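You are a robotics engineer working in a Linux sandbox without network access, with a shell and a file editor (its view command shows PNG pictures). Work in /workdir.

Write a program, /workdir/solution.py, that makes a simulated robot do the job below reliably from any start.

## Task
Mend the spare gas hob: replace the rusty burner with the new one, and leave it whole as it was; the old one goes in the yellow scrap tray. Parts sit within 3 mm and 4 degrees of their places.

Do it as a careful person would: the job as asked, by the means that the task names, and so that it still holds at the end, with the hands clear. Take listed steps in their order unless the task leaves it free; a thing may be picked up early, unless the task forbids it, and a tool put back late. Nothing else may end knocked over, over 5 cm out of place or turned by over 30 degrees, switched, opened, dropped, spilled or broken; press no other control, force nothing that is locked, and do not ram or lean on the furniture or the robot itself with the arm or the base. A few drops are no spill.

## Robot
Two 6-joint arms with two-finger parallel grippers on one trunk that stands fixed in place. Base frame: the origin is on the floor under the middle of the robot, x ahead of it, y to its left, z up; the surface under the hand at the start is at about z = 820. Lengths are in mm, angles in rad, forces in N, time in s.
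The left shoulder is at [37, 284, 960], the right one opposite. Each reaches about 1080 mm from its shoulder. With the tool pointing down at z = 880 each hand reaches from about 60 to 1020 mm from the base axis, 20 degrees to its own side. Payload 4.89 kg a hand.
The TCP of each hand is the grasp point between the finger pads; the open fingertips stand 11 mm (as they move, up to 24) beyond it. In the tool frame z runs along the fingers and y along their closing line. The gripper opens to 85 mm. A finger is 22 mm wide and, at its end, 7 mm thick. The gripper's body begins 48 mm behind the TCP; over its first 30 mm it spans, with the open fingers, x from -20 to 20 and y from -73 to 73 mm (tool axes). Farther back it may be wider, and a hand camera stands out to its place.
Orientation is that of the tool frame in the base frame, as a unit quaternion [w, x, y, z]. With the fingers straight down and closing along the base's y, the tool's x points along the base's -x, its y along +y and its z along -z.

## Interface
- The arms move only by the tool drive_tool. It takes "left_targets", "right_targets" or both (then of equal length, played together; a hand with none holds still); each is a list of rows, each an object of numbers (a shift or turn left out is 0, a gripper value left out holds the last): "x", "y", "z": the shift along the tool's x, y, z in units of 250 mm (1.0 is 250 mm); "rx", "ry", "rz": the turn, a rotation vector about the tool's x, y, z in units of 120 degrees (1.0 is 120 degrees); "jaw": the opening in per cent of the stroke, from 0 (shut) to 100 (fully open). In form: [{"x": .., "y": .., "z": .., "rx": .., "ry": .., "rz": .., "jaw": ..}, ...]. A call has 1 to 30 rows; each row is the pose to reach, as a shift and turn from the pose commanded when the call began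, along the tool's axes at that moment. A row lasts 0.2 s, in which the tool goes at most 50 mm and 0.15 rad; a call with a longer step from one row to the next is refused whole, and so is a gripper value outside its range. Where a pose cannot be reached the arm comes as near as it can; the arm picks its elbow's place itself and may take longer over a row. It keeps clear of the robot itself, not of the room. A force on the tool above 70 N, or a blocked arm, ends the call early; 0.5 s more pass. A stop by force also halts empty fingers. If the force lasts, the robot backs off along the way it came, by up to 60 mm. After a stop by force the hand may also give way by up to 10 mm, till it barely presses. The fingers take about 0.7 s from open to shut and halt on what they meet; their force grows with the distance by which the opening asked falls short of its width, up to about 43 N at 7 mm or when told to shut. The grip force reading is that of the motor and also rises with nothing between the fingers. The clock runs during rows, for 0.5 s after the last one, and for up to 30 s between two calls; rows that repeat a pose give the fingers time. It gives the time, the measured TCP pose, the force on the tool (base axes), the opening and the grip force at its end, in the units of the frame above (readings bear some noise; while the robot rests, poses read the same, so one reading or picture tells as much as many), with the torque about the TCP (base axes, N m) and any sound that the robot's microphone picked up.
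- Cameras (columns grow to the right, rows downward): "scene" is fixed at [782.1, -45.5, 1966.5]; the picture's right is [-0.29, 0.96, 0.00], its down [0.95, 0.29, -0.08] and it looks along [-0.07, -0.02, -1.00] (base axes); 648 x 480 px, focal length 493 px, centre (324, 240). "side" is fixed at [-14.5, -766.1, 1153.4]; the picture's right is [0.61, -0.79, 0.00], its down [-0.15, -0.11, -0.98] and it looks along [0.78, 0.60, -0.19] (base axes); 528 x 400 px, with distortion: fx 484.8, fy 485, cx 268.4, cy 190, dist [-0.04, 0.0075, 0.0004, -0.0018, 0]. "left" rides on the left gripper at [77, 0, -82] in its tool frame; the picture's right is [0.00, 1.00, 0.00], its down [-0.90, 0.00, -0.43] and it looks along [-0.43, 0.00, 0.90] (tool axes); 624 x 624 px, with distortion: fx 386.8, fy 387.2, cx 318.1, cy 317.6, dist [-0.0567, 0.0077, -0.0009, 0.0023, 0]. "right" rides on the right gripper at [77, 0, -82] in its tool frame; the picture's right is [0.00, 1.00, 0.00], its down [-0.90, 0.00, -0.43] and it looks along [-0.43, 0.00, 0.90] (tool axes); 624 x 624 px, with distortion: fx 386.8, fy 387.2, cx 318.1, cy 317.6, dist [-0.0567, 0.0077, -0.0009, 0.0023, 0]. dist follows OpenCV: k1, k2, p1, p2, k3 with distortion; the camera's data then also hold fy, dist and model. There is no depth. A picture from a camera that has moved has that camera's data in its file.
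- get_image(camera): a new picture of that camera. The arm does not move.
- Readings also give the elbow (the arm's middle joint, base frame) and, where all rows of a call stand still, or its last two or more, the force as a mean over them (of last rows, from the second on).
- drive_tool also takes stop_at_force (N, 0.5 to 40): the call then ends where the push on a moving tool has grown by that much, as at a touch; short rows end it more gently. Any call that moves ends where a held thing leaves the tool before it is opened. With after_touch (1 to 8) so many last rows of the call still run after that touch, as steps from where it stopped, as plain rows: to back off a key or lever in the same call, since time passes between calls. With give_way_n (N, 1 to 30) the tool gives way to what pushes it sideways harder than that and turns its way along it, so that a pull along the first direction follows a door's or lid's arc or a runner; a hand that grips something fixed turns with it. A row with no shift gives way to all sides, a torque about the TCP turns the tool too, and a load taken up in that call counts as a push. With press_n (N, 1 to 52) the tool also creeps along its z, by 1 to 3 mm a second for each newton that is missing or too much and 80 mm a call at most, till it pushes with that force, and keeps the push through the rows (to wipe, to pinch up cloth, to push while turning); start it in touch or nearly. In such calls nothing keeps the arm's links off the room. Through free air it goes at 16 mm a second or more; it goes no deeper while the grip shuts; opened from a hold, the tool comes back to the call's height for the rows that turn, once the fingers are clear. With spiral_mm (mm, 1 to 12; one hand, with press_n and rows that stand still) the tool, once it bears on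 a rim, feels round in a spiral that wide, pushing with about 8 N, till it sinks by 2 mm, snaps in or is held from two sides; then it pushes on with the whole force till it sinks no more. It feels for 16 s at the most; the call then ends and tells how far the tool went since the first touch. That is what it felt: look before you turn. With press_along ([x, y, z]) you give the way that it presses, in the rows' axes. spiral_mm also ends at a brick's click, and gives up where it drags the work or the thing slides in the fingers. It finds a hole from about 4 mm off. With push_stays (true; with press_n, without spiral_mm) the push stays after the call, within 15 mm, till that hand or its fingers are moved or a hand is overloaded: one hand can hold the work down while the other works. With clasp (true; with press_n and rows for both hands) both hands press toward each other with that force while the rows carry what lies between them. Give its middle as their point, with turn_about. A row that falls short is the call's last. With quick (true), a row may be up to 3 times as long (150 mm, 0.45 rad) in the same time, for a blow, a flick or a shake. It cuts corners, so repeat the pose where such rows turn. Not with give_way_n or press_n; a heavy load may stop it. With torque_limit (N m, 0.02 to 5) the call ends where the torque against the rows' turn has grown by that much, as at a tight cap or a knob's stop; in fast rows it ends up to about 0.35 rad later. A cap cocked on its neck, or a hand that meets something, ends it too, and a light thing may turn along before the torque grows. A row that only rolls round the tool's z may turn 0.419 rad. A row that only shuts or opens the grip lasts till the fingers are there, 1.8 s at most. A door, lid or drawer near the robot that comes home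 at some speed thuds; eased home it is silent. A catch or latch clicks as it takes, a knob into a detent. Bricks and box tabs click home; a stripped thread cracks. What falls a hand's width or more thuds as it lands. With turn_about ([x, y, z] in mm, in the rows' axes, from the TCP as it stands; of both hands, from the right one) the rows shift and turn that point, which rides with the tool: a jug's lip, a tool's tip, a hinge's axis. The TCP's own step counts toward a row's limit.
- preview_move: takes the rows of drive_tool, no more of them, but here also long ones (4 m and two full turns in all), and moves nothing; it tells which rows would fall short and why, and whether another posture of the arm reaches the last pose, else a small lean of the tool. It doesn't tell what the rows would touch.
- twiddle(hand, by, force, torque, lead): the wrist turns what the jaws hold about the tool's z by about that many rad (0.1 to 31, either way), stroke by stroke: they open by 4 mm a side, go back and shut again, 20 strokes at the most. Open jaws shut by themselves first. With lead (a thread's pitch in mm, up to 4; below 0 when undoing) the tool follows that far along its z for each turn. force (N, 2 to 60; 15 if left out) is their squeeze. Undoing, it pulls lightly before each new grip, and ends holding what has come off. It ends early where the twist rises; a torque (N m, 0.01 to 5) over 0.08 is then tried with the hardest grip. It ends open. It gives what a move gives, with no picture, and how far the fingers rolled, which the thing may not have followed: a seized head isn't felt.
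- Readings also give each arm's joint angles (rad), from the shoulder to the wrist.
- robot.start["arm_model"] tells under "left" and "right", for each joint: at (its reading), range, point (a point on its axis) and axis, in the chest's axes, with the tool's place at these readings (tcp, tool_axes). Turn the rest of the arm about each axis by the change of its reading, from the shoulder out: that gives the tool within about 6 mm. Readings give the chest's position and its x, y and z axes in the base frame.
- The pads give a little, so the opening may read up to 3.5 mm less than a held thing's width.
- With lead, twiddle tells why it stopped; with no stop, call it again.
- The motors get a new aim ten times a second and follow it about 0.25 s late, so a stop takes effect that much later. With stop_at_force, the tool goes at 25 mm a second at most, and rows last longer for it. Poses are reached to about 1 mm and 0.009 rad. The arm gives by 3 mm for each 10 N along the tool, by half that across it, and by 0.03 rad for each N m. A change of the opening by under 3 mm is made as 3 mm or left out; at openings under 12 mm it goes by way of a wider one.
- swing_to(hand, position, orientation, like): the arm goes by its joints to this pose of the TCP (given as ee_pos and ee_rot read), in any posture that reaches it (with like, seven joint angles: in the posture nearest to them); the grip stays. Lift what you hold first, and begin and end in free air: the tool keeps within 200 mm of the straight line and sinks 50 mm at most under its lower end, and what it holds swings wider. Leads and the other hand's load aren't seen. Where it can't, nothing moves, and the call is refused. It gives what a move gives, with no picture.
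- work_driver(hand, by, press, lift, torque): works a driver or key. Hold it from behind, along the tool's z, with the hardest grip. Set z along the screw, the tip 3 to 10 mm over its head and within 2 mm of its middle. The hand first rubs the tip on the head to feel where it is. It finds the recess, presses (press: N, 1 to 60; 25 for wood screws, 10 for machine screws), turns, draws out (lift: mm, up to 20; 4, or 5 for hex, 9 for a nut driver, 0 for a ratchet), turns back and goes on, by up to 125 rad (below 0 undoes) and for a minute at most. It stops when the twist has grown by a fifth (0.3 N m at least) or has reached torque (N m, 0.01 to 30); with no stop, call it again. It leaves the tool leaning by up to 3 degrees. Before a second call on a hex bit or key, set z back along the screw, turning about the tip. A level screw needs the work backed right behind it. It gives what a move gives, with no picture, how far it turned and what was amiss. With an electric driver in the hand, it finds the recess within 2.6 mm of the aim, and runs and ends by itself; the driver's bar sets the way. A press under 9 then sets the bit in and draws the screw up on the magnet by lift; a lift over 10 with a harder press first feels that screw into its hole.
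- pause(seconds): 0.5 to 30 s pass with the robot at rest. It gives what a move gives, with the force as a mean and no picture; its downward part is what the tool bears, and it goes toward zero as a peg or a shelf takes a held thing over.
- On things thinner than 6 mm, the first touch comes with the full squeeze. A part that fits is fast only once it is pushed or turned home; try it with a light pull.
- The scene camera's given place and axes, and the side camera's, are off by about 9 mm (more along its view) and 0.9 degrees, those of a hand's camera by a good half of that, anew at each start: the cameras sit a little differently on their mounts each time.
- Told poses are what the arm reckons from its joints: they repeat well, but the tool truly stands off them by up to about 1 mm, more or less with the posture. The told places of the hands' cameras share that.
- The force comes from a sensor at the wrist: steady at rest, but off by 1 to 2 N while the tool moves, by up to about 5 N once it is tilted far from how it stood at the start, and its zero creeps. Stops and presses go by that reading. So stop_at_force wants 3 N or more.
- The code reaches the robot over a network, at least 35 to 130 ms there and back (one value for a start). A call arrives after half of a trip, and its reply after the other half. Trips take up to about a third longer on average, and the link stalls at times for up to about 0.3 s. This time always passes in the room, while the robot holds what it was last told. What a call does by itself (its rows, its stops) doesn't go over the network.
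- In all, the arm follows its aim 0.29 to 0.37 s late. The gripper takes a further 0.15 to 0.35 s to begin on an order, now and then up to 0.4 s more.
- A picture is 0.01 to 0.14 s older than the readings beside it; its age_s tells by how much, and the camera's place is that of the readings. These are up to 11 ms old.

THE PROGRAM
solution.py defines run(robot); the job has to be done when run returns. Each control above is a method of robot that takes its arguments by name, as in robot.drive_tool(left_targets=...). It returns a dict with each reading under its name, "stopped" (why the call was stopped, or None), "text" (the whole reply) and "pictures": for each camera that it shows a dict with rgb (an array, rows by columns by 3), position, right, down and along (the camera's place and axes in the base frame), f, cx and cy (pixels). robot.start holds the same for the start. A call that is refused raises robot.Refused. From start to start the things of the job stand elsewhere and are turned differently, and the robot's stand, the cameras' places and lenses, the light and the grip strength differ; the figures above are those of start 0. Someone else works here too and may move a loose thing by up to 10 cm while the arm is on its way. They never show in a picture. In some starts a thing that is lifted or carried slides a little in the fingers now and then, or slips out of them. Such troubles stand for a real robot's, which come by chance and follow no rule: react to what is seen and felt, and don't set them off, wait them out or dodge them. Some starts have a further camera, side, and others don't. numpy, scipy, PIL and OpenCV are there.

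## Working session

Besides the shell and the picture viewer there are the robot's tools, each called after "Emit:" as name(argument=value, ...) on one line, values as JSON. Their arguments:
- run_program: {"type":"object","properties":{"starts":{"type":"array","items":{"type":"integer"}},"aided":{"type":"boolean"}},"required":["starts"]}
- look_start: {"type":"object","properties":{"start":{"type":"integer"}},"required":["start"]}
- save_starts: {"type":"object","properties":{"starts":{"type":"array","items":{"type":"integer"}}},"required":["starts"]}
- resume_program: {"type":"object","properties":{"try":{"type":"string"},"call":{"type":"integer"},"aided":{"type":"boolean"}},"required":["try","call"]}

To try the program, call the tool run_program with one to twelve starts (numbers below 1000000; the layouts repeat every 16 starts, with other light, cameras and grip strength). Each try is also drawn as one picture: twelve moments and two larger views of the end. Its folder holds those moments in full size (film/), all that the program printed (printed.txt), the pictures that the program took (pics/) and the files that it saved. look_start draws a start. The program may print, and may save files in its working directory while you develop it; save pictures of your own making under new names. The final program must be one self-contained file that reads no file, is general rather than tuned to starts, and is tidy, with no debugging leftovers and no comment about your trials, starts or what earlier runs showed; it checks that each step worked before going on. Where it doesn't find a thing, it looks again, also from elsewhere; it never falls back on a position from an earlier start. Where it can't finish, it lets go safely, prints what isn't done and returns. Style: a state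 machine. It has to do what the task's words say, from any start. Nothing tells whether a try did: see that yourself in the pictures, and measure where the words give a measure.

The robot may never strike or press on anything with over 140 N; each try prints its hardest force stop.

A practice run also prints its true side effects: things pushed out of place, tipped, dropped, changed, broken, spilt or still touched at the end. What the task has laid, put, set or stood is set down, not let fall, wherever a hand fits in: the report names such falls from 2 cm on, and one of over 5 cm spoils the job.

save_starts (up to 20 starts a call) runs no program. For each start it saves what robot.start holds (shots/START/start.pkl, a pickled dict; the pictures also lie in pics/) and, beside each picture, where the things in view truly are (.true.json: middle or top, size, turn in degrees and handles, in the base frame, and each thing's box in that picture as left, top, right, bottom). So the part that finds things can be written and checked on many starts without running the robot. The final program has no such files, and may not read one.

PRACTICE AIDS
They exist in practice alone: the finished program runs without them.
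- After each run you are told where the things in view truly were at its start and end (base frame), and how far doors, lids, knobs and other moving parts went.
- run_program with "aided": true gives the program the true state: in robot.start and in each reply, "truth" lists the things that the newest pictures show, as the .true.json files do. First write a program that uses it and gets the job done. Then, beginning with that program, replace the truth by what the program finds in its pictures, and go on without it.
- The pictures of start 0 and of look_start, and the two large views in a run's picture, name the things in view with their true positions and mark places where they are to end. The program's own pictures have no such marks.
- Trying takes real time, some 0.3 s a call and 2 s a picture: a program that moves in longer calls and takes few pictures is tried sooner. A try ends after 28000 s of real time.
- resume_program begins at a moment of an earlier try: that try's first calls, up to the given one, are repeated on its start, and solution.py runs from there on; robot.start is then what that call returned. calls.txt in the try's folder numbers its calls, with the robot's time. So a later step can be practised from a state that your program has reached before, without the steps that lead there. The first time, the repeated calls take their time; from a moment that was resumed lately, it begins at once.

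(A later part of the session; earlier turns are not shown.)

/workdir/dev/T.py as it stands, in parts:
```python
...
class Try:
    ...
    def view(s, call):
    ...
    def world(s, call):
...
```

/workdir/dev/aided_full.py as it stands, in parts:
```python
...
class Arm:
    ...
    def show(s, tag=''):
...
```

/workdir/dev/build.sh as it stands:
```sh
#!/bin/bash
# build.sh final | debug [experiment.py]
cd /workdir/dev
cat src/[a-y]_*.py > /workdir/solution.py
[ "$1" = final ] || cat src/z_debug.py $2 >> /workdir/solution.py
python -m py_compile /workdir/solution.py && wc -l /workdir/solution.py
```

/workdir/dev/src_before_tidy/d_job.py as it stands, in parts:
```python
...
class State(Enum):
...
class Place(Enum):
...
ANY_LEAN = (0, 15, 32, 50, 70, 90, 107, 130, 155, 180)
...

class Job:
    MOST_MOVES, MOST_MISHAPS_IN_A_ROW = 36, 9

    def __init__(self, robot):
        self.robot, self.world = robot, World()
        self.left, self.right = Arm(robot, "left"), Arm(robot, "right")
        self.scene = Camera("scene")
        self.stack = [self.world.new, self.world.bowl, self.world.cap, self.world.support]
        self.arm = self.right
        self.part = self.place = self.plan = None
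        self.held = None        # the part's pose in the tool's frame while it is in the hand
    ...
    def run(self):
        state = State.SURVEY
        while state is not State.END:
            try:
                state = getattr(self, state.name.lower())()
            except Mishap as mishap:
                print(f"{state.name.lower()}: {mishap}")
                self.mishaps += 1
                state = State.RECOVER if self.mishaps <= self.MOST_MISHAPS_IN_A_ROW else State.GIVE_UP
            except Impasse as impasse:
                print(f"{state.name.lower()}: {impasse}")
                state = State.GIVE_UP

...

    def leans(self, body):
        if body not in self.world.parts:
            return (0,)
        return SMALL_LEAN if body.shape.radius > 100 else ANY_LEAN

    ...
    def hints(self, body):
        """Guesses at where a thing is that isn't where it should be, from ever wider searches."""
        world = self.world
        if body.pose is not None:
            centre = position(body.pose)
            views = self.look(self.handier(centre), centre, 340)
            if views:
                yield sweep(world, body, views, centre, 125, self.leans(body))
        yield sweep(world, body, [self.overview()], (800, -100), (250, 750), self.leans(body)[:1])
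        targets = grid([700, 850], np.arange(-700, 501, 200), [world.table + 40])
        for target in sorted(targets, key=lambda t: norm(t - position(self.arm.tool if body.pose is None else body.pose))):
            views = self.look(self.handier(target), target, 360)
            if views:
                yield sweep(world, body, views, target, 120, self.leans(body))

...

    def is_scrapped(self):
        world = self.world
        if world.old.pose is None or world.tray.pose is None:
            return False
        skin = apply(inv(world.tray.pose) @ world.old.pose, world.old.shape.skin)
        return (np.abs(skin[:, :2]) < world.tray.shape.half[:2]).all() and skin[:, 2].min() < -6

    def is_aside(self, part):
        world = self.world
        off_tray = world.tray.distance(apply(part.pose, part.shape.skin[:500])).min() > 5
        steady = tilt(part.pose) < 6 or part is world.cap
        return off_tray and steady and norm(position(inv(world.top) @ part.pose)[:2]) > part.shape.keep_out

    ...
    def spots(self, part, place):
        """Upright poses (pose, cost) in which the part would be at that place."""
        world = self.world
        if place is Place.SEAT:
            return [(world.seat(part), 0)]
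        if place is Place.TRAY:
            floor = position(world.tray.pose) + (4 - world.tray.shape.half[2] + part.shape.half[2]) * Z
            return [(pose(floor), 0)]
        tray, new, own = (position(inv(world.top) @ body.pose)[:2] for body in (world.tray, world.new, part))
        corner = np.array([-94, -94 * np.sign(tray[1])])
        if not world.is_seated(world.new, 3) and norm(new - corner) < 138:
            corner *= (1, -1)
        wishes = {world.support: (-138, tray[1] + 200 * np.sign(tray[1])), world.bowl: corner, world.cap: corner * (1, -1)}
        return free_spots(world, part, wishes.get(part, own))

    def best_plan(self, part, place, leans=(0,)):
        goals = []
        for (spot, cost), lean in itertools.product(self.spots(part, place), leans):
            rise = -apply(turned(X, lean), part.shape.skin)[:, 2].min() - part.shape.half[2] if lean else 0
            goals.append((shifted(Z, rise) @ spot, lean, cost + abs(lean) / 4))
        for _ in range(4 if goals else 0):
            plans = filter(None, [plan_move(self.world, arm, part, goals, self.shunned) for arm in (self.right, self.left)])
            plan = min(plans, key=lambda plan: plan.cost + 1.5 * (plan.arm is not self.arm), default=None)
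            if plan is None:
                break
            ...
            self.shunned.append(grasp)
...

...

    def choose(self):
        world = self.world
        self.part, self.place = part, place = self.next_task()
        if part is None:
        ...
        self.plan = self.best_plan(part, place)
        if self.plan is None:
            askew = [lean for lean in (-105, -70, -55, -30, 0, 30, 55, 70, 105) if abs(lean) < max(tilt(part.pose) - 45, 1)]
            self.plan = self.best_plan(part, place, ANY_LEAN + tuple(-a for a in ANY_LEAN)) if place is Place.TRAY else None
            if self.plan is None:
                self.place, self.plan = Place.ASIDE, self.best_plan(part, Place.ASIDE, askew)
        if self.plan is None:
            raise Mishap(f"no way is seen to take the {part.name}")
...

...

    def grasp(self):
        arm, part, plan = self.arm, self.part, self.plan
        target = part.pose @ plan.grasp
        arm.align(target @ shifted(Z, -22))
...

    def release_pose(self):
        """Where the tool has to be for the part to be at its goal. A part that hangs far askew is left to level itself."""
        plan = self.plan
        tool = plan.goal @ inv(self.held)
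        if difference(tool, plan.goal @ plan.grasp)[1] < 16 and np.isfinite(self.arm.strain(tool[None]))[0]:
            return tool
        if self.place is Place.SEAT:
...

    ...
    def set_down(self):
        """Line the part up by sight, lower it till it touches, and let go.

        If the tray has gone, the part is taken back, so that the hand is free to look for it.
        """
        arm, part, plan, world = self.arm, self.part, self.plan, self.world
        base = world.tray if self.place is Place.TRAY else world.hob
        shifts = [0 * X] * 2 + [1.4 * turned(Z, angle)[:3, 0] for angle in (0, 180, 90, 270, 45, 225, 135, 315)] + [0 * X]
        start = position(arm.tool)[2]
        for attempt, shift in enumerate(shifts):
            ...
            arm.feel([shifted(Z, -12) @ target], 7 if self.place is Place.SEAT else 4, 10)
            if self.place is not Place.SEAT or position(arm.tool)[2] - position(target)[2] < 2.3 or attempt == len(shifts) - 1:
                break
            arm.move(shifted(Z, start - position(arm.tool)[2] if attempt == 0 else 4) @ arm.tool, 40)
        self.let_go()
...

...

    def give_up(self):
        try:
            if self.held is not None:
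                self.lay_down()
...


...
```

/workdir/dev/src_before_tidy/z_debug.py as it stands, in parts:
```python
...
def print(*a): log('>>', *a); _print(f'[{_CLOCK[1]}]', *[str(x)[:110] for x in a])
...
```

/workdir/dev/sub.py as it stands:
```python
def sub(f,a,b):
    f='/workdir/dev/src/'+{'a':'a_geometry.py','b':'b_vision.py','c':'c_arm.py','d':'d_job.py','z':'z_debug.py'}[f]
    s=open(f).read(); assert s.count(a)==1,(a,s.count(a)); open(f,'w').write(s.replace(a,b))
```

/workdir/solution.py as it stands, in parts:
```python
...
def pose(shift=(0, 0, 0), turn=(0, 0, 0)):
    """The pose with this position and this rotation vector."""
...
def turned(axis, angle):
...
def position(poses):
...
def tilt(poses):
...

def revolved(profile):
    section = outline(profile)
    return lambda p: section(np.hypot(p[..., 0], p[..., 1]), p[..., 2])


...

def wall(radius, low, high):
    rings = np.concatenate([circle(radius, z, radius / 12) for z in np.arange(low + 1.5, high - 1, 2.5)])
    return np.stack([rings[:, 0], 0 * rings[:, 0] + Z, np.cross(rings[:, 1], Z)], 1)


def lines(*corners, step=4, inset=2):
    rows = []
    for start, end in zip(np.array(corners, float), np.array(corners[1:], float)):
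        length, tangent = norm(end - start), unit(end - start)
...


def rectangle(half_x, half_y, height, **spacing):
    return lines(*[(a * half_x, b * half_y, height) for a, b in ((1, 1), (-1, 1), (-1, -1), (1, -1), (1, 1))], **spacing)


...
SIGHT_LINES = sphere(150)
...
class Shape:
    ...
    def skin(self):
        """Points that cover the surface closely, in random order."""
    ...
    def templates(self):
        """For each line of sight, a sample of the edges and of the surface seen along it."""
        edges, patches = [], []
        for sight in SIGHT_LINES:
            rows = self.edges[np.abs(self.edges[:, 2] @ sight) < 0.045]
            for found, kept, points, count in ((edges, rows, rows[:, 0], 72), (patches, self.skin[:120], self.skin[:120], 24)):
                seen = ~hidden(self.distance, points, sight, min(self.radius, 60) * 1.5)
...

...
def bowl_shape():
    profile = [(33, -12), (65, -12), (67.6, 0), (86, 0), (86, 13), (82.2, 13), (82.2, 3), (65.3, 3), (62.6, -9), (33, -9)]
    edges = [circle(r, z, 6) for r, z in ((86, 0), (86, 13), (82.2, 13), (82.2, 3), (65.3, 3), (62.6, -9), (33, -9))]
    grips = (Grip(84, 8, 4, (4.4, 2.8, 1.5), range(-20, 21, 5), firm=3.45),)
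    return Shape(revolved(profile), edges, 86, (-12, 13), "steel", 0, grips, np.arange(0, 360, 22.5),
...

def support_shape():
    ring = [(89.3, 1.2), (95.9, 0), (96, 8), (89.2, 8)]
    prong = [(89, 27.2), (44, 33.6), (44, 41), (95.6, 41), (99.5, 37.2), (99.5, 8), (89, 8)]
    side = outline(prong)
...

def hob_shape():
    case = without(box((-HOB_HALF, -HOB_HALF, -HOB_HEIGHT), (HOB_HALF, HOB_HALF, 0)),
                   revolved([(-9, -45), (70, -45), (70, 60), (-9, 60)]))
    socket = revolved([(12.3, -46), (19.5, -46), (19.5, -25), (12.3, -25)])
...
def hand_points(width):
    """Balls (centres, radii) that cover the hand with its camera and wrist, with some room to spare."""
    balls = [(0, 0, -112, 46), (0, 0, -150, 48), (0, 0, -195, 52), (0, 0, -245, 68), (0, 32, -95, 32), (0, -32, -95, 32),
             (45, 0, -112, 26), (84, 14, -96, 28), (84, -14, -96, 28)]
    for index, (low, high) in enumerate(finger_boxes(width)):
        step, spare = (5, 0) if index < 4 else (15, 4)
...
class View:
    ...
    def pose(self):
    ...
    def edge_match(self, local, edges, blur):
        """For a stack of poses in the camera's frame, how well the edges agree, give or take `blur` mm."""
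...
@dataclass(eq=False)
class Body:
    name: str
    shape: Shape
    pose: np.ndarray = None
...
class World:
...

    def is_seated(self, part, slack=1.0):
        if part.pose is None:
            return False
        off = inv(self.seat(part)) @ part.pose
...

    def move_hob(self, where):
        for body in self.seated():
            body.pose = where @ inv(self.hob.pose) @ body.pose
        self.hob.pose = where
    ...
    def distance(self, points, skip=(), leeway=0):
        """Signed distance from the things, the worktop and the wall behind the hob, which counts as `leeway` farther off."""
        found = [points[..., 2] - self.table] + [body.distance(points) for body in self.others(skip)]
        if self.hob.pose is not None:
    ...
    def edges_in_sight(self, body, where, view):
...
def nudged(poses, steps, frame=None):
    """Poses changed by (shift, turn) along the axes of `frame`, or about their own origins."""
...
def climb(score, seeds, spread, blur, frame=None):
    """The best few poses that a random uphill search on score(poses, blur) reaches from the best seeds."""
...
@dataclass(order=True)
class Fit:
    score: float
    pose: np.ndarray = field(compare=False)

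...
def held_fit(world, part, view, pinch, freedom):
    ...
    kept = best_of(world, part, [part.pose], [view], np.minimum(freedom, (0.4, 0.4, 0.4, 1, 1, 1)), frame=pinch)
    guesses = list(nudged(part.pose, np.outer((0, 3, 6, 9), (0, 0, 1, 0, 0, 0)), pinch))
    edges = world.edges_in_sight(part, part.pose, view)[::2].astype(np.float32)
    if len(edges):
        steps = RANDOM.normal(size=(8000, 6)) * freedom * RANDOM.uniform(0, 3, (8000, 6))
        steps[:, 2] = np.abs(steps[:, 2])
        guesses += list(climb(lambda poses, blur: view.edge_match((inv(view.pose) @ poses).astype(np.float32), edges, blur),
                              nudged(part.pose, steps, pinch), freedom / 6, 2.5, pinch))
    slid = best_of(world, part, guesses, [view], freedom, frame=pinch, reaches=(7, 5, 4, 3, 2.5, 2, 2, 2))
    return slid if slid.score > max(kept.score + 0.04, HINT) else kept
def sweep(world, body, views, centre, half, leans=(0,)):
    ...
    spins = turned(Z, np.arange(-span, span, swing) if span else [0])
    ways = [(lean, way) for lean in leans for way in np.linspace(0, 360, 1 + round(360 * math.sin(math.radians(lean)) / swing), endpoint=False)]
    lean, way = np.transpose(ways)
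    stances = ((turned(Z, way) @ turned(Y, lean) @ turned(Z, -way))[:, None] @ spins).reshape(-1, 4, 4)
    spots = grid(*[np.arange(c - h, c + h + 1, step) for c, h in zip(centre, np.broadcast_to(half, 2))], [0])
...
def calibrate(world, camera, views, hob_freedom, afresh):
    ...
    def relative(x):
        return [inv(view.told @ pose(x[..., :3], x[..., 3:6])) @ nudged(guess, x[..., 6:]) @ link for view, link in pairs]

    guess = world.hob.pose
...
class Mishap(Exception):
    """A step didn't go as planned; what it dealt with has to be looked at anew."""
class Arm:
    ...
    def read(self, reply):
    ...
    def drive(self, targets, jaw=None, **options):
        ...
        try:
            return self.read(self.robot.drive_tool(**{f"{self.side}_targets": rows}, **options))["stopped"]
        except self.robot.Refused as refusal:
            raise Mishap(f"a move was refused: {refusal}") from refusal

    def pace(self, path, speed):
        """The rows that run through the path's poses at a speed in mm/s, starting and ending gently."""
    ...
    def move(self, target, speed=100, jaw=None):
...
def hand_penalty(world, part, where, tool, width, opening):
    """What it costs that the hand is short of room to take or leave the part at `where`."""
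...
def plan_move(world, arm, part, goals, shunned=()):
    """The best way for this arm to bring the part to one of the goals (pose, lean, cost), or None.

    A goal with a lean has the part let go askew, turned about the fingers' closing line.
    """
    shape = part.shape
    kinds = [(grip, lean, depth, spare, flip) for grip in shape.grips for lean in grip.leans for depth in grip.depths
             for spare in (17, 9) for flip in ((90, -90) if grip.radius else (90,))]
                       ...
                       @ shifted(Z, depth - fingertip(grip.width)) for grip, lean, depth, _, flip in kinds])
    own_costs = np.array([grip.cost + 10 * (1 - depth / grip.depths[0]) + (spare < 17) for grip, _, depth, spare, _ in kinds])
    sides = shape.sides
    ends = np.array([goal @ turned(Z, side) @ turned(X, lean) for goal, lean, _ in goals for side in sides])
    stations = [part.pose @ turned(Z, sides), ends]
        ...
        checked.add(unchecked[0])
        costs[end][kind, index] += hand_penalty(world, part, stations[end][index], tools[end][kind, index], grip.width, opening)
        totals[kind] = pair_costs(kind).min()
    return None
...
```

```bash
cd /workdir/dev; python - <<'E'
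from sub import sub
# ---- a
sub('a','''    return lines(*[(a * half_x, b * half_y, height) for a, b in ((1, 1), (-1, 1), (-1, -1), (1, -1), (1, 1))], **spacing)
''','''    signs = ((1, 1), (-1, 1), (-1, -1), (1, -1), (1, 1))
    return lines(*[(a * half_x, b * half_y, height) for a, b in signs], **spacing)
''')
sub('a','''        edges, patches = [], []
        for sight in SIGHT_LINES:
''','''        edges, patches, skin = [], [], self.skin[:120]
        for sight in SIGHT_LINES:
''')
sub('a','(patches, self.skin[:120], self.skin[:120], 24)):','(patches, skin, skin, 24)):')
sub('a','''    profile = [(33, -12), (65, -12), (67.6, 0), (86, 0), (86, 13), (82.2, 13), (82.2, 3), (65.3, 3), (62.6, -9), (33, -9)]
''','''    profile = [(33, -12), (65, -12), (67.6, 0), (86, 0), (86, 13),
               (82.2, 13), (82.2, 3), (65.3, 3), (62.6, -9), (33, -9)]
''')
sub('a','''    balls = [(0, 0, -112, 46), (0, 0, -150, 48), (0, 0, -195, 52), (0, 0, -245, 68), (0, 32, -95, 32), (0, -32, -95, 32),
             (45, 0, -112, 26), (84, 14, -96, 28), (84, -14, -96, 28)]
''','''    balls = [(0, 0, -112, 46), (0, 0, -150, 48), (0, 0, -195, 52), (0, 0, -245, 68),
             (0, 32, -95, 32), (0, -32, -95, 32), (45, 0, -112, 26), (84, 14, -96, 28), (84, -14, -96, 28)]
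''')
sub('a','''def revolved(profile):
''','''def revolved(profile):
    """The solid that a polygon of (radius, height) sweeps out round the z axis."""
''')
sub('a','''def wall(radius, low, high):
''','''def wall(radius, low, high):
    """The edges that a cylinder's outline may show."""
''')
sub('a','''def lines(*corners, step=4, inset=2):
''','''def lines(*corners, step=4, inset=2):
    """The straight edges from each corner to the next."""
''')
sub('a','''def support_shape():
''','''def support_shape():
    """A ring with four prongs that point inward; it is held by one of them, lengthwise."""
''')
sub('a','''def hob_shape():
''','''def hob_shape():
    """A case with a round well, the burner's socket in that, and the knob at the front."""
''')
# ---- b
sub('b','''        """Signed distance from the things, the worktop and the wall behind the hob, which counts as `leeway` farther off."""
''','''        """Signed distance from the things, the worktop and the wall behind the hob, taken `leeway` farther off."""
''')
sub('b','''    guesses = list(nudged(part.pose, np.outer((0, 3, 6, 9), (0, 0, 1, 0, 0, 0)), pinch))
    edges = world.edges_in_sight(part, part.pose, view)[::2].astype(np.float32)
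    if len(edges):
''','''    guesses = list(nudged(part.pose, np.outer((0, 3, 6, 9), (0, 0, 1, 0, 0, 0)), pinch))
    edges = world.edges_in_sight(part, part.pose, view)[::2].astype(np.float32)

    def score(poses, blur):
        return view.edge_match((inv(view.pose) @ poses).astype(np.float32), edges, blur)

    if len(edges):
''')
sub('b','''        guesses += list(climb(lambda poses, blur: view.edge_match((inv(view.pose) @ poses).astype(np.float32), edges, blur),
                              nudged(part.pose, steps, pinch), freedom / 6, 2.5, pinch))
''','''        guesses += list(climb(score, nudged(part.pose, steps, pinch), freedom / 6, 2.5, pinch))
''')
sub('b','''    ways = [(lean, way) for lean in leans for way in np.linspace(0, 360, 1 + round(360 * math.sin(math.radians(lean)) / swing), endpoint=False)]
    lean, way = np.transpose(ways)
''','''    counts = [1 + round(360 * math.sin(math.radians(lean)) / swing) for lean in leans]
    lean, way = np.repeat(leans, counts), np.concatenate([360 * np.arange(count) / count for count in counts])
''')
sub('b','''        return [inv(view.told @ pose(x[..., :3], x[..., 3:6])) @ nudged(guess, x[..., 6:]) @ link for view, link in pairs]
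''','''        mount, hob = pose(x[..., :3], x[..., 3:6]), nudged(guess, x[..., 6:])
        return [inv(view.told @ mount) @ hob @ link for view, link in pairs]
''')
sub('b','''class Body:
''','''class Body:
    """A thing of the job. `seat_turn` is how a part is turned on the hob when it is in its place."""
''')
sub('b','''class Fit:
''','''class Fit:
    """A pose, and how well the pictures agree with it."""
''')
sub('b','''    def is_seated(self, part, slack=1.0):
''','''    def is_seated(self, part, slack=1.0):
        """Whether a part sits in its place; at a slack of 1, well within the 3 mm and 4 degrees allowed."""
''')
sub('b','''    def move_hob(self, where):
''','''    def move_hob(self, where):
        """Correct the hob's pose, and with it those of the parts that sit in it."""
''')
# ---- c
sub('c','''    own_costs = np.array([grip.cost + 10 * (1 - depth / grip.depths[0]) + (spare < 17) for grip, _, depth, spare, _ in kinds])
''','''    own_costs = np.array([grip.cost + 10 * (1 - depth / grip.depths[0]) + (spare < 17)
                          for grip, _, depth, spare, _ in kinds])
''')
sub('c','''        costs[end][kind, index] += hand_penalty(world, part, stations[end][index], tools[end][kind, index], grip.width, opening)
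''','''        where, tool = stations[end][index], tools[end][kind, index]
        costs[end][kind, index] += hand_penalty(world, part, where, tool, grip.width, opening)
''')
sub('c','''    A goal with a lean has the part let go askew, turned about the fingers' closing line.
''','''    A goal with a lean has the part let go askew, turned about the fingers' closing line.
    The cheapest pair of taking and leaving is checked for room, till one stays the cheapest.
    Grasps near the shunned ones cost more.
''')
# ---- d
sub('d','''class Job:
    MOST_MOVES''','''class Job:
    """Each state is a method that does its step, checks it and gives the next state."""
    MOST_MOVES''')
sub('d','''        state = State.SURVEY
        while state is not State.END:
            try:
                state = getattr(self, state.name.lower())()
            except Mishap as mishap:
''','''        steps = {
            State.SURVEY: self.survey,
            State.CHOOSE: self.choose,
            State.APPROACH: self.approach,
            State.GRASP: self.grasp,
            State.CARRY: self.carry,
            State.SET_DOWN: self.set_down,
            State.CHECK: self.check,
            State.RECOVER: self.recover,
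            State.INSPECT: self.inspect,
            State.GIVE_UP: self.give_up,
        }
        state = State.SURVEY
        while state is not State.END:
            try:
                state = steps[state]()
            except (Mishap, self.robot.Refused) as mishap:
''')
sub('d','''        except Mishap as mishap:
            print(f"giving up: {mishap}")
''','''        except (Mishap, self.robot.Refused) as mishap:
            print(f"giving up: {mishap}")
''')
sub('c','''        try:
            return self.read(self.robot.drive_tool(**{f"{self.side}_targets": rows}, **options))["stopped"]
        except self.robot.Refused as refusal:
            raise Mishap(f"a move was refused: {refusal}") from refusal
''','''        return self.read(self.robot.drive_tool(**{f"{self.side}_targets": rows}, **options))["stopped"]
''')
sub('d','''        for target in sorted(targets, key=lambda t: norm(t - position(self.arm.tool if body.pose is None else body.pose))):
''','''        last_seen = position(self.arm.tool if body.pose is None else body.pose)
        for target in targets[np.argsort(norm(targets - last_seen, axis=1))]:
''')
sub('d','''        wishes = {world.support: (-138, tray[1] + 200 * np.sign(tray[1])), world.bowl: corner, world.cap: corner * (1, -1)}
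''','''        beyond_tray = (-138, tray[1] + 200 * np.sign(tray[1]))
        wishes = {world.support: beyond_tray, world.bowl: corner, world.cap: corner * (1, -1)}
''')
sub('d','''    def best_plan(self, part, place, leans=(0,)):
''','''    def best_plan(self, part, place, leans=(0,)):
        """The best move of the part to that place, by either arm, for which there is a free way; or None."""
''')
sub('d','''            plans = filter(None, [plan_move(self.world, arm, part, goals, self.shunned) for arm in (self.right, self.left)])
            plan = min(plans, key=lambda plan: plan.cost + 1.5 * (plan.arm is not self.arm), default=None)
''','''            plans = [plan_move(self.world, arm, part, goals, self.shunned) for arm in (self.right, self.left)]
            plan = min(filter(None, plans), key=lambda one: one.cost + 1.5 * (one.arm is not self.arm), default=None)
''')
sub('d','''    def choose(self):
''','''    def choose(self):
        """Plan the next move. A part that can't be brought straight to its place is first laid down more handily."""
''')
sub('d','''        if self.plan is None:
            askew = [lean for lean in (-105, -70, -55, -30, 0, 30, 55, 70, 105) if abs(lean) < max(tilt(part.pose) - 45, 1)]
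            self.plan = self.best_plan(part, place, ANY_LEAN + tuple(-a for a in ANY_LEAN)) if place is Place.TRAY else None
            if self.plan is None:
                self.place, self.plan = Place.ASIDE, self.best_plan(part, Place.ASIDE, askew)
''','''        if self.plan is None and place is Place.TRAY:
            self.plan = self.best_plan(part, place, ANY_LEAN + tuple(-lean for lean in ANY_LEAN))
        if self.plan is None:
            steepest = max(tilt(part.pose) - 45, 1)
            leans = [lean for lean in (-105, -70, -55, -30, 0, 30, 55, 70, 105) if abs(lean) < steepest]
            self.place, self.plan = Place.ASIDE, self.best_plan(part, Place.ASIDE, leans)
''')
sub('d','''    def grasp(self):
''','''    def grasp(self):
        """Feel down to the part and shut the fingers. Their width tells whether they hold it, and how firmly."""
''')
sub('d','''        """Where the tool has to be for the part to be at its goal. A part that hangs far askew is left to level itself."""
''','''        """Where the tool has to be for the part to be at its goal.

        A part that hangs far askew is left to level itself, and not in the hob.
        """
''')
sub('d','''        shifts = [0 * X] * 2 + [1.4 * turned(Z, angle)[:3, 0] for angle in (0, 180, 90, 270, 45, 225, 135, 315)] + [0 * X]
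''','''        around = [1.4 * turned(Z, angle)[:3, 0] for angle in (0, 180, 90, 270, 45, 225, 135, 315)]
        shifts = [0 * X, 0 * X, *around, 0 * X]
''')
sub('d','''            if self.place is not Place.SEAT or position(arm.tool)[2] - position(target)[2] < 2.3 or attempt == len(shifts) - 1:
                break
''','''            is_down = self.place is not Place.SEAT or position(arm.tool)[2] - position(target)[2] < 2.3
            if is_down or attempt == len(shifts) - 1:
                break
''')
sub('d','''        """Line the part up by sight, lower it till it touches, and let go.

        If the tray''','''        """Line the part up by sight, lower it till it touches, and let go.

        A part that touches too high in the hob is lifted and tried a little to each side.
        If the tray''')
sub('d','''    def give_up(self):
''','''    def give_up(self):
        """Set down what is in the hand, clear the hob and say what is left undone."""
''')
sub('d','''    def is_scrapped(self):
''','''    def is_scrapped(self):
        """Whether the rusty burner lies on the tray's floor, with nothing of it over the rim."""
''')
sub('d','''    def is_aside(self, part):
''','''    def is_aside(self, part):
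        """Whether a part lies steady, clear of the tray and of the hob's middle."""
''')
sub('d','''    def leans(self, body):
''','''    def leans(self, body):
        """The tilts at which a thing may have come to lie."""
''')
E
sed -i 's/clear the hob and say/take the hand away and say/' src/d_job.py
./build.sh final; awk 'length > 120 {print FILENAME": "FNR": "length": "$0}' src/[a-d]_*.py; grep -n "#" /workdir/solution.py | grep -v '^\S*# ---' | head -30; diff <(cat src_before_tidy/[a-d]_*.py) /workdir/solution.py | wc -l
```

```text
1684 /workdir/solution.py
101:# A solid is a function that gives the signed distance of points from its surface.
102:# An edge is an array of rows (point, tangent, normal); the normal is zero on a
103:# crease, and on a round wall it tells from where the point lies on the outline.
342:# Per colour, the bounds of log(red / green), of log(green / blue) and of the
343:# brightness (1 is white), each as (lowest, highest).
612:# A freedom gives, for the three shifts and three turns of a thing, how far each may
613:# plausibly be from the guess.
621:SURE, FOUND, FAIR, HINT = 0.55, 0.4, 0.3, 0.2       # levels of agreement between a shape and the pictures
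844:BACK = shifted(Z, -36)      # from a grasp to where the fingers are clear of the part
1032:    grasp: np.ndarray       # the tool's pose in the part's frame
1033:    depth: float            # how far the fingertips reach past the place where the part is held
1035:    goal: np.ndarray        # the part's pose when it is let go
1186:        self.held = None        # the part's pose in the tool's frame while it is in the hand
1187:        self.origin = None      # the place and the pose from which it was taken
1188:        self.shunned = []       # grasps that have been tried since the last move that went well
1189:        self.doubted = []       # poses of the part that the last look before a grasp didn't bear out
1217:    # ---- moving and looking
1364:    # ---- deciding
1430:    # ---- the states
173
```

Emit:
run_program(starts=[106,107,108,109,110,111,112,113,114,115,116,117])

```text
start 106: the program ran to its end; ended at 744 s after 350 calls; force stops 0; side effects: none; picture: runs/027_start106/film.png
truly, at the start (base frame, mm): new burner middle [807.0, 180.0, 848.0], turned -174.0 degrees; drip bowl middle [801.0, -50.0, 895.0], turned -90.0 degrees; flame cap middle [801.0, -50.0, 911.0], turned -90.0 degrees; pan support middle [801.0, -50.0, 915.0], turned -90.0 degrees; rusty burner middle [801.0, -50.0, 880.0], turned -90.0 degrees; yellow scrap tray top [691.0, -360.0, 824.0], turned -90.0 degrees; spare hob knob middle [652.0, -120.0, 860.0], turned to 0.0 degrees (shut 0.0, open 90.0); wooden block middle [676.0, 260.0, 832.0], turned -90.0 degrees; scrap tray middle [691.0, -360.0, 835.0], turned -90.0 degrees
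truly, at the end (base frame, mm): new burner middle [801.0, -50.0, 880.0], turned 167.0 degrees; drip bowl middle [801.0, -50.0, 895.0], turned -92.0 degrees; flame cap middle [801.0, -50.0, 911.0], turned -90.0 degrees; pan support middle [801.0, -51.0, 915.0], turned -90.0 degrees; rusty burner middle [691.0, -360.0, 852.0], turned -75.0 degrees; yellow scrap tray top [691.0, -360.0, 824.0], turned -90.0 degrees; scrap tray middle [691.0, -360.0, 835.0], turned -90.0 degrees; wooden block middle [676.0, 260.0, 832.0], turned -90.0 degrees; spare hob knob middle [652.0, -120.0, 860.0], turned to 0.0 degrees (shut 0.0, open 90.0)
truly, parts that move: spare hob knob turns from 0 (shut) to 90 (open) degrees: 0 at the start, 0 to 0 on the way, 0 at the end; top left dish cupboard drawer slides from 0 (shut) to 308 (open) mm: 0 at the start, 0 to 0 on the way, 0 at the end; top right dish cupboard drawer slides from 0 (shut) to 308 (open) mm: 0 at the start, 0 to 0 on the way, 0 at the end; right dish cupboard door turns from 0 (shut) to 108 (open) degrees: 0 at the start, 0 to 0 on the way, 0 at the end
The hob is whole again with the new burner, and the rusty one is in the scrap tray.

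start 107: the program ran to its end; ended at 684 s after 318 calls; force stops 0; side effects: none; picture: runs/027_start107/film.png
truly, at the start (base frame, mm): new burner middle [829.0, 200.0, 848.0], turned -105.0 degrees; drip bowl middle [801.0, -50.0, 895.0], turned -90.0 degrees; flame cap middle [801.0, -50.0, 911.0], turned -90.0 degrees; pan support middle [801.0, -50.0, 915.0], turned -90.0 degrees; rusty burner middle [801.0, -50.0, 880.0], turned -90.0 degrees; yellow scrap tray top [691.0, -360.0, 824.0], turned -90.0 degrees; spare hob knob middle [652.0, -120.0, 860.0], turned to 0.0 degrees (shut 0.0, open 90.0); wooden block middle [676.0, 260.0, 832.0], turned -90.0 degrees; scrap tray middle [691.0, -360.0, 835.0], turned -90.0 degrees; spare gas hob middle [801.0, -50.0, 857.0], turned -90.0 degrees
truly, at the end (base frame, mm): new burner middle [802.0, -50.0, 880.0], turned -135.0 degrees; drip bowl middle [801.0, -50.0, 895.0], turned -90.0 degrees; flame cap middle [801.0, -51.0, 911.0], turned -90.0 degrees; pan support middle [800.0, -50.0, 915.0], turned -89.0 degrees; rusty burner middle [691.0, -361.0, 852.0], turned -75.0 degrees; yellow scrap tray top [691.0, -360.0, 824.0], turned -90.0 degrees; scrap tray middle [691.0, -360.0, 835.0], turned -90.0 degrees; wooden block middle [676.0, 260.0, 832.0], turned -90.0 degrees; spare hob knob middle [652.0, -120.0, 860.0], turned to 0.0 degrees (shut 0.0, open 90.0)
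truly, parts that move: spare hob knob turns from 0 (shut) to 90 (open) degrees: 0 at the start, 0 to 0 on the way, 0 at the end; top left dish cupboard drawer slides from 0 (shut) to 308 (open) mm: 0 at the start, 0 to 0 on the way, 0 at the end; top right dish cupboard drawer slides from 0 (shut) to 308 (open) mm: 0 at the start, 0 to 0 on the way, 0 at the end; right dish cupboard door turns from 0 (shut) to 108 (open) degrees: 0 at the start, 0 to 0 on the way, 0 at the end
The hob is whole again with the new burner, and the rusty one is in the scrap tray.

start 108: the program ran to its end; ended at 686 s after 314 calls; force stops 0; side effects: none; picture: runs/027_start108/film.png
truly, at the start (base frame, mm): new burner middle [921.0, 82.0, 848.0], turned -104.0 degrees; drip bowl middle [801.0, -150.0, 895.0], turned -90.0 degrees; flame cap middle [801.0, -150.0, 911.0], turned -90.0 degrees; pan support middle [801.0, -150.0, 915.0], turned -90.0 degrees; rusty burner middle [801.0, -150.0, 880.0], turned -90.0 degrees; yellow scrap tray top [691.0, -460.0, 824.0], turned -90.0 degrees; wooden block middle [676.0, 160.0, 832.0], turned -90.0 degrees; spare hob knob middle [652.0, -220.0, 860.0], turned to 0.0 degrees (shut 0.0, open 90.0); scrap tray middle [691.0, -460.0, 835.0], turned -90.0 degrees; spare gas hob middle [801.0, -150.0, 857.0], turned -90.0 degrees
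truly, at the end (base frame, mm): new burner middle [802.0, -150.0, 880.0], turned -128.0 degrees; drip bowl middle [800.0, -150.0, 895.0], turned -87.0 degrees; flame cap middle [801.0, -150.0, 911.0], turned -91.0 degrees; pan support middle [801.0, -150.0, 915.0], turned -90.0 degrees; rusty burner middle [691.0, -459.0, 852.0], turned -90.0 degrees; yellow scrap tray top [691.0, -460.0, 824.0], turned -90.0 degrees; spare hob knob middle [652.0, -220.0, 860.0], turned to 0.0 degrees (shut 0.0, open 90.0); scrap tray middle [691.0, -460.0, 835.0], turned -90.0 degrees; wooden block middle [676.0, 160.0, 832.0], turned -90.0 degrees
truly, parts that move: spare hob knob turns from 0 (shut) to 90 (open) degrees: 0 at the start, 0 to 0 on the way, 0 at the end; top left dish cupboard drawer slides from 0 (shut) to 308 (open) mm: 0 at the start, 0 to 0 on the way, 0 at the end; top right dish cupboard drawer slides from 0 (shut) to 308 (open) mm: 0 at the start, 0 to 0 on the way, 0 at the end; right dish cupboard door turns from 0 (shut) to 108 (open) degrees: 0 at the start, 0 to 0 on the way, 0 at the end
The hob is whole again with the new burner, and the rusty one is in the scrap tray.

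start 109: the program did not end by itself; ended at 52 s after 19 calls; force stops 0; side effects: none; picture: runs/027_start109/film.png
truly, at the start (base frame, mm): new burner middle [807.0, 150.0, 854.0], turned -86.0 degrees; drip bowl middle [801.0, -50.0, 895.0], turned -90.0 degrees; flame cap middle [801.0, -50.0, 911.0], turned -90.0 degrees; pan support middle [801.0, -50.0, 915.0], turned -90.0 degrees; rusty burner middle [801.0, -50.0, 880.0], turned -90.0 degrees; yellow scrap tray top [691.0, -360.0, 824.0], turned -90.0 degrees; spare hob knob middle [652.0, -120.0, 860.0], turned to 0.0 degrees (shut 0.0, open 90.0); scrap tray middle [691.0, -360.0, 835.0], turned -90.0 degrees
truly, at the end (base frame, mm): new burner middle [807.0, 150.0, 854.0], turned -86.0 degrees; drip bowl middle [801.0, -50.0, 895.0], turned -90.0 degrees; flame cap middle [801.0, -50.0, 911.0], turned -90.0 degrees; pan support middle [801.0, -50.0, 915.0], turned -90.0 degrees; rusty burner middle [801.0, -50.0, 880.0], turned -90.0 degrees; yellow scrap tray top [691.0, -360.0, 824.0], turned -90.0 degrees; scrap tray middle [691.0, -360.0, 835.0], turned -90.0 degrees; spare hob knob middle [652.0, -120.0, 860.0], turned to 0.0 degrees (shut 0.0, open 90.0)
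truly, parts that move: spare hob knob turns from 0 (shut) to 90 (open) degrees: 0 at the start, 0 to 0 on the way, 0 at the end; top left dish cupboard drawer slides from 0 (shut) to 308 (open) mm: 0 at the start, 0 to 0 on the way, 0 at the end

start 110: the program ran to its end; ended at 742 s after 366 calls; force stops 0; side effects: none; picture: runs/027_start110/film.png
truly, at the start (base frame, mm): new burner middle [855.0, 215.0, 848.0], turned 160.0 degrees; drip bowl middle [801.0, -50.0, 895.0], turned -90.0 degrees; flame cap middle [801.0, -50.0, 911.0], turned -90.0 degrees; pan support middle [801.0, -50.0, 915.0], turned -90.0 degrees; rusty burner middle [801.0, -50.0, 880.0], turned -90.0 degrees; yellow scrap tray top [691.0, -360.0, 824.0], turned -90.0 degrees; wooden block middle [676.0, 260.0, 832.0], turned -90.0 degrees; spare hob knob middle [652.0, -120.0, 860.0], turned to 0.0 degrees (shut 0.0, open 90.0); scrap tray middle [691.0, -360.0, 835.0], turned -90.0 degrees
truly, at the end (base frame, mm): new burner middle [801.0, -50.0, 880.0], turned 138.0 degrees; drip bowl middle [800.0, -50.0, 895.0], turned -88.0 degrees; flame cap middle [800.0, -50.0, 911.0], turned -90.0 degrees; pan support middle [800.0, -50.0, 915.0], turned -89.0 degrees; rusty burner middle [690.0, -360.0, 852.0], turned -75.0 degrees; yellow scrap tray top [691.0, -360.0, 824.0], turned -90.0 degrees; scrap tray middle [691.0, -360.0, 835.0], turned -90.0 degrees; wooden block middle [676.0, 260.0, 832.0], turned -90.0 degrees; spare hob knob middle [652.0, -120.0, 860.0], turned to 0.0 degrees (shut 0.0, open 90.0)
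truly, parts that move: spare hob knob turns from 0 (shut) to 90 (open) degrees: 0 at the start, 0 to 0 on the way, 0 at the end; top left dish cupboard drawer slides from 0 (shut) to 308 (open) mm: 0 at the start, 0 to 0 on the way, 0 at the end; top right dish cupboard drawer slides from 0 (shut) to 308 (open) mm: 0 at the start, 0 to 0 on the way, 0 at the end; right dish cupboard door turns from 0 (shut) to 108 (open) degrees: 0 at the start, 0 to 0 on the way, 0 at the end
The hob is whole again with the new burner, and the rusty one is in the scrap tray.

start 111: the program did not end by itself; ended at 42 s after 19 calls; force stops 0; side effects: none; picture: runs/027_start111/film.png
truly, at the start (base frame, mm): new burner middle [914.0, 187.0, 848.0], turned -137.0 degrees; drip bowl middle [851.0, -100.0, 895.0], turned -90.0 degrees; flame cap middle [851.0, -100.0, 911.0], turned -90.0 degrees; pan support middle [851.0, -100.0, 915.0], turned -90.0 degrees; rusty burner middle [851.0, -100.0, 880.0], turned -90.0 degrees; yellow scrap tray top [741.0, -410.0, 824.0], turned -90.0 degrees; scrap tray middle [741.0, -410.0, 835.0], turned -90.0 degrees; spare hob knob middle [702.0, -170.0, 860.0], turned to 0.0 degrees (shut 0.0, open 90.0); wooden block middle [726.0, 210.0, 832.0], turned -90.0 degrees; gas hob leaflet middle [926.0, -492.0, 953.0], turned -92.0 degrees
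truly, at the end (base frame, mm): new burner middle [914.0, 187.0, 848.0], turned -137.0 degrees; drip bowl middle [851.0, -100.0, 895.0], turned -90.0 degrees; flame cap middle [851.0, -100.0, 911.0], turned -90.0 degrees; pan support middle [851.0, -100.0, 915.0], turned -90.0 degrees; rusty burner middle [851.0, -100.0, 880.0], turned -90.0 degrees; yellow scrap tray top [741.0, -410.0, 824.0], turned -90.0 degrees; scrap tray middle [741.0, -410.0, 835.0], turned -90.0 degrees; spare hob knob middle [702.0, -170.0, 860.0], turned to 0.0 degrees (shut 0.0, open 90.0)
truly, parts that move: spare hob knob turns from 0 (shut) to 90 (open) degrees: 0 at the start, 0 to 0 on the way, 0 at the end; top left dish cupboard drawer slides from 0 (shut) to 308 (open) mm: 0 at the start, 0 to 0 on the way, 0 at the end

start 112: the program ran to its end; ended at 724 s after 327 calls; force stops 0; side effects: none; picture: runs/027_start112/film.png
truly, at the start (base frame, mm): new burner middle [885.0, 248.0, 848.0], turned 116.0 degrees; drip bowl middle [801.0, -50.0, 895.0], turned -90.0 degrees; flame cap middle [801.0, -50.0, 911.0], turned -90.0 degrees; pan support middle [801.0, -50.0, 915.0], turned -90.0 degrees; rusty burner middle [801.0, -50.0, 880.0], turned -90.0 degrees; yellow scrap tray top [691.0, -360.0, 824.0], turned -90.0 degrees; wooden block middle [676.0, 260.0, 832.0], turned -90.0 degrees; spare hob knob middle [652.0, -120.0, 860.0], turned to 0.0 degrees (shut 0.0, open 90.0); scrap tray middle [691.0, -360.0, 835.0], turned -90.0 degrees
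truly, at the end (base frame, mm): new burner middle [801.0, -50.0, 880.0], turned 90.0 degrees; drip bowl middle [801.0, -50.0, 895.0], turned -86.0 degrees; flame cap middle [801.0, -50.0, 911.0], turned -91.0 degrees; pan support middle [801.0, -51.0, 915.0], turned -90.0 degrees; rusty burner middle [691.0, -360.0, 852.0], turned -75.0 degrees; yellow scrap tray top [691.0, -360.0, 824.0], turned -90.0 degrees; scrap tray middle [691.0, -360.0, 835.0], turned -90.0 degrees; wooden block middle [676.0, 260.0, 832.0], turned -90.0 degrees; spare hob knob middle [652.0, -120.0, 860.0], turned to 0.0 degrees (shut 0.0, open 90.0)
truly, parts that move: spare hob knob turns from 0 (shut) to 90 (open) degrees: 0 at the start, 0 to 0 on the way, 0 at the end; top left dish cupboard drawer slides from 0 (shut) to 308 (open) mm: 0 at the start, 0 to 0 on the way, 0 at the end; top right dish cupboard drawer slides from 0 (shut) to 308 (open) mm: 0 at the start, 0 to 0 on the way, 0 at the end; right dish cupboard door turns from 0 (shut) to 108 (open) degrees: 0 at the start, 0 to 0 on the way, 0 at the end
The hob is whole again with the new burner, and the rusty one is in the scrap tray.

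start 113: the program ran to its end; ended at 693 s after 324 calls; force stops 0; side effects: none; picture: runs/027_start113/film.png
truly, at the start (base frame, mm): new burner middle [640.0, 56.0, 848.0], turned 2.0 degrees; drip bowl middle [801.0, -150.0, 895.0], turned -90.0 degrees; flame cap middle [801.0, -150.0, 911.0], turned -90.0 degrees; pan support middle [801.0, -150.0, 915.0], turned -90.0 degrees; rusty burner middle [801.0, -150.0, 880.0], turned -90.0 degrees; yellow scrap tray top [691.0, -460.0, 824.0], turned -90.0 degrees; wooden block middle [676.0, 160.0, 832.0], turned -90.0 degrees; spare hob knob middle [652.0, -220.0, 860.0], turned to 0.0 degrees (shut 0.0, open 90.0); spare gas hob middle [801.0, -150.0, 857.0], turned -90.0 degrees
truly, at the end (base frame, mm): new burner middle [802.0, -150.0, 880.0], turned -44.0 degrees; drip bowl middle [801.0, -150.0, 895.0], turned -93.0 degrees; flame cap middle [802.0, -150.0, 911.0], turned -86.0 degrees; pan support middle [802.0, -150.0, 915.0], turned -89.0 degrees; rusty burner middle [691.0, -460.0, 852.0], turned -117.0 degrees; yellow scrap tray top [691.0, -460.0, 824.0], turned -90.0 degrees; spare hob knob middle [652.0, -220.0, 860.0], turned to 0.0 degrees (shut 0.0, open 90.0); scrap tray middle [691.0, -460.0, 835.0], turned -90.0 degrees; wooden block middle [676.0, 160.0, 832.0], turned -90.0 degrees
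truly, parts that move: spare hob knob turns from 0 (shut) to 90 (open) degrees: 0 at the start, 0 to 0 on the way, 0 at the end; top left dish cupboard drawer slides from 0 (shut) to 308 (open) mm: 0 at the start, 0 to 0 on the way, 0 at the end; top right dish cupboard drawer slides from 0 (shut) to 308 (open) mm: 0 at the start, 0 to 0 on the way, 0 at the end; right dish cupboard door turns from 0 (shut) to 108 (open) degrees: 0 at the start, 0 to 0 on the way, 0 at the end
The hob is whole again with the new burner, and the rusty one is in the scrap tray.

start 114: the program ran to its end; ended at 851 s after 412 calls; force stops 0; side effects: none; picture: runs/027_start114/film.png
truly, at the start (base frame, mm): new burner middle [741.0, 52.0, 848.0], turned 89.0 degrees; drip bowl middle [901.0, -150.0, 895.0], turned -90.0 degrees; flame cap middle [901.0, -150.0, 911.0], turned -90.0 degrees; pan support middle [901.0, -150.0, 915.0], turned -90.0 degrees; rusty burner middle [901.0, -150.0, 880.0], turned -90.0 degrees; yellow scrap tray top [791.0, -460.0, 824.0], turned -90.0 degrees; scrap tray middle [791.0, -460.0, 835.0], turned -90.0 degrees; wooden block middle [776.0, 160.0, 832.0], turned -90.0 degrees; spare hob knob middle [752.0, -220.0, 860.0], turned to 0.0 degrees (shut 0.0, open 90.0); gas hob leaflet middle [984.0, -587.0, 953.0], turned -90.0 degrees
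truly, at the end (base frame, mm): new burner middle [901.0, -150.0, 880.0], turned 112.0 degrees; drip bowl middle [900.0, -149.0, 895.0], turned -91.0 degrees; flame cap middle [900.0, -150.0, 911.0], turned -79.0 degrees; pan support middle [901.0, -150.0, 915.0], turned -90.0 degrees; rusty burner middle [787.0, -466.0, 859.0], turned -84.0 degrees; yellow scrap tray top [791.0, -460.0, 824.0], turned -90.0 degrees
truly, parts that move: spare hob knob turns from 0 (shut) to 90 (open) degrees: 0 at the start, 0 to 0 on the way, 0 at the end; top left dish cupboard drawer slides from 0 (shut) to 308 (open) mm: 0 at the start, 0 to 0 on the way, 0 at the end; top right dish cupboard drawer slides from 0 (shut) to 308 (open) mm: 0 at the start, 0 to 0 on the way, 0 at the end; right dish cupboard door turns from 0 (shut) to 108 (open) degrees: 0 at the start, 0 to 0 on the way, 0 at the end
carry: the rusty burner has slipped from its hold
carry: stopped in row 26 (right hand): the held thing left the tool; the commanded pose is now the measured one
The hob is whole again with the new burner, and the rusty one is in the scrap tray.

start 115: the program ran to its end; ended at 677 s after 315 calls; force stops 0; side effects: none; picture: runs/027_start115/film.png
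truly, at the start (base frame, mm): new burner middle [773.0, 183.0, 854.0], turned -58.0 degrees; drip bowl middle [801.0, -50.0, 895.0], turned -90.0 degrees; flame cap middle [801.0, -50.0, 911.0], turned -90.0 degrees; pan support middle [801.0, -50.0, 915.0], turned -90.0 degrees; rusty burner middle [801.0, -50.0, 880.0], turned -90.0 degrees; yellow scrap tray top [691.0, -360.0, 824.0], turned -90.0 degrees; scrap tray middle [691.0, -360.0, 835.0], turned -90.0 degrees; spare hob knob middle [652.0, -120.0, 860.0], turned to 0.0 degrees (shut 0.0, open 90.0); wooden block middle [773.0, 183.0, 832.0], turned -58.0 degrees
truly, at the end (base frame, mm): new burner middle [801.0, -51.0, 880.0], turned -106.0 degrees; drip bowl middle [800.0, -50.0, 895.0], turned -88.0 degrees; flame cap middle [801.0, -51.0, 911.0], turned -90.0 degrees; pan support middle [801.0, -50.0, 915.0], turned -90.0 degrees; rusty burner middle [691.0, -360.0, 852.0], turned -75.0 degrees; yellow scrap tray top [691.0, -360.0, 824.0], turned -90.0 degrees; scrap tray middle [691.0, -360.0, 835.0], turned -90.0 degrees; spare hob knob middle [652.0, -120.0, 860.0], turned to 0.0 degrees (shut 0.0, open 90.0)
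truly, parts that move: spare hob knob turns from 0 (shut) to 90 (open) degrees: 0 at the start, 0 to 0 on the way, 0 at the end; top left dish cupboard drawer slides from 0 (shut) to 308 (open) mm: 0 at the start, 0 to 0 on the way, 0 at the end; top right dish cupboard drawer slides from 0 (shut) to 308 (open) mm: 0 at the start, 0 to 0 on the way, 0 at the end; right dish cupboard door turns from 0 (shut) to 108 (open) degrees: 0 at the start, 0 to 0 on the way, 0 at the end
The hob is whole again with the new burner, and the rusty one is in the scrap tray.

start 116: the program ran to its end; ended at 704 s after 334 calls; force stops 0; side effects: none; picture: runs/027_start116/film.png
truly, at the start (base frame, mm): new burner middle [790.0, 173.0, 848.0], turned 107.0 degrees; drip bowl middle [801.0, -50.0, 895.0], turned -90.0 degrees; flame cap middle [801.0, -50.0, 911.0], turned -90.0 degrees; pan support middle [801.0, -50.0, 915.0], turned -90.0 degrees; rusty burner middle [801.0, -50.0, 880.0], turned -90.0 degrees; yellow scrap tray top [691.0, -360.0, 824.0], turned -90.0 degrees; spare hob knob middle [652.0, -120.0, 860.0], turned to 0.0 degrees (shut 0.0, open 90.0); wooden block middle [676.0, 260.0, 832.0], turned -90.0 degrees; scrap tray middle [691.0, -360.0, 835.0], turned -90.0 degrees; spare gas hob middle [801.0, -50.0, 857.0], turned -90.0 degrees
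truly, at the end (base frame, mm): new burner middle [801.0, -50.0, 880.0], turned 61.0 degrees; drip bowl middle [800.0, -50.0, 895.0], turned -89.0 degrees; flame cap middle [802.0, -49.0, 911.0], turned -86.0 degrees; pan support middle [802.0, -51.0, 915.0], turned -90.0 degrees; rusty burner middle [690.0, -360.0, 852.0], turned -80.0 degrees; yellow scrap tray top [691.0, -360.0, 824.0], turned -90.0 degrees; scrap tray middle [691.0, -360.0, 835.0], turned -90.0 degrees; wooden block middle [676.0, 260.0, 832.0], turned -90.0 degrees; spare hob knob middle [652.0, -120.0, 860.0], turned to 0.0 degrees (shut 0.0, open 90.0)
truly, parts that move: spare hob knob turns from 0 (shut) to 90 (open) degrees: 0 at the start, 0 to 0 on the way, 0 at the end; top left dish cupboard drawer slides from 0 (shut) to 308 (open) mm: 0 at the start, 0 to 0 on the way, 0 at the end; top right dish cupboard drawer slides from 0 (shut) to 308 (open) mm: 0 at the start, 0 to 0 on the way, 0 at the end; right dish cupboard door turns from 0 (shut) to 108 (open) degrees: 0 at the start, 0 to 0 on the way, 0 at the end
The hob is whole again with the new burner, and the rusty one is in the scrap tray.

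start 117: the program did not end by itself; ended at 39 s after 22 calls; force stops 0; side effects: none; picture: runs/027_start117/film.png
truly, at the start (base frame, mm): new burner middle [779.0, 195.0, 854.0], turned -117.0 degrees; drip bowl middle [851.0, -150.0, 895.0], turned -90.0 degrees; flame cap middle [851.0, -150.0, 911.0], turned -90.0 degrees; pan support middle [851.0, -150.0, 915.0], turned -90.0 degrees; rusty burner middle [851.0, -150.0, 880.0], turned -90.0 degrees; yellow scrap tray top [741.0, -460.0, 824.0], turned -90.0 degrees; spare hob knob middle [702.0, -220.0, 860.0], turned to 0.0 degrees (shut 0.0, open 90.0); wooden block middle [779.0, 195.0, 832.0], turned -117.0 degrees; scrap tray middle [741.0, -460.0, 835.0], turned -90.0 degrees; spare gas hob middle [851.0, -150.0, 857.0], turned -90.0 degrees; gas hob leaflet middle [948.0, -553.0, 953.0], turned -90.0 degrees
truly, at the end (base frame, mm): new burner middle [779.0, 195.0, 854.0], turned -117.0 degrees; drip bowl middle [851.0, -150.0, 895.0], turned -90.0 degrees; flame cap middle [851.0, -150.0, 911.0], turned -90.0 degrees; pan support middle [851.0, -150.0, 915.0], turned -90.0 degrees; rusty burner middle [851.0, -150.0, 880.0], turned -90.0 degrees; yellow scrap tray top [741.0, -460.0, 824.0], turned -90.0 degrees; spare gas hob middle [851.0, -150.0, 857.0], turned -90.0 degrees; spare hob knob middle [702.0, -220.0, 860.0], turned to 0.0 degrees (shut 0.0, open 90.0); wooden block middle [779.0, 195.0, 832.0], turned -117.0 degrees; top left dish cupboard drawer middle [771.0, -65.0, 647.0], slid to 0.0 (shut 0.0, open 308.0); scrap tray middle [741.0, -460.0, 835.0], turned -90.0 degrees
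truly, parts that move: spare hob knob turns from 0 (shut) to 90 (open) degrees: 0 at the start, 0 to 0 on the way, 0 at the end; top left dish cupboard drawer slides from 0 (shut) to 308 (open) mm: 0 at the start, 0 to 0 on the way, 0 at the end
```

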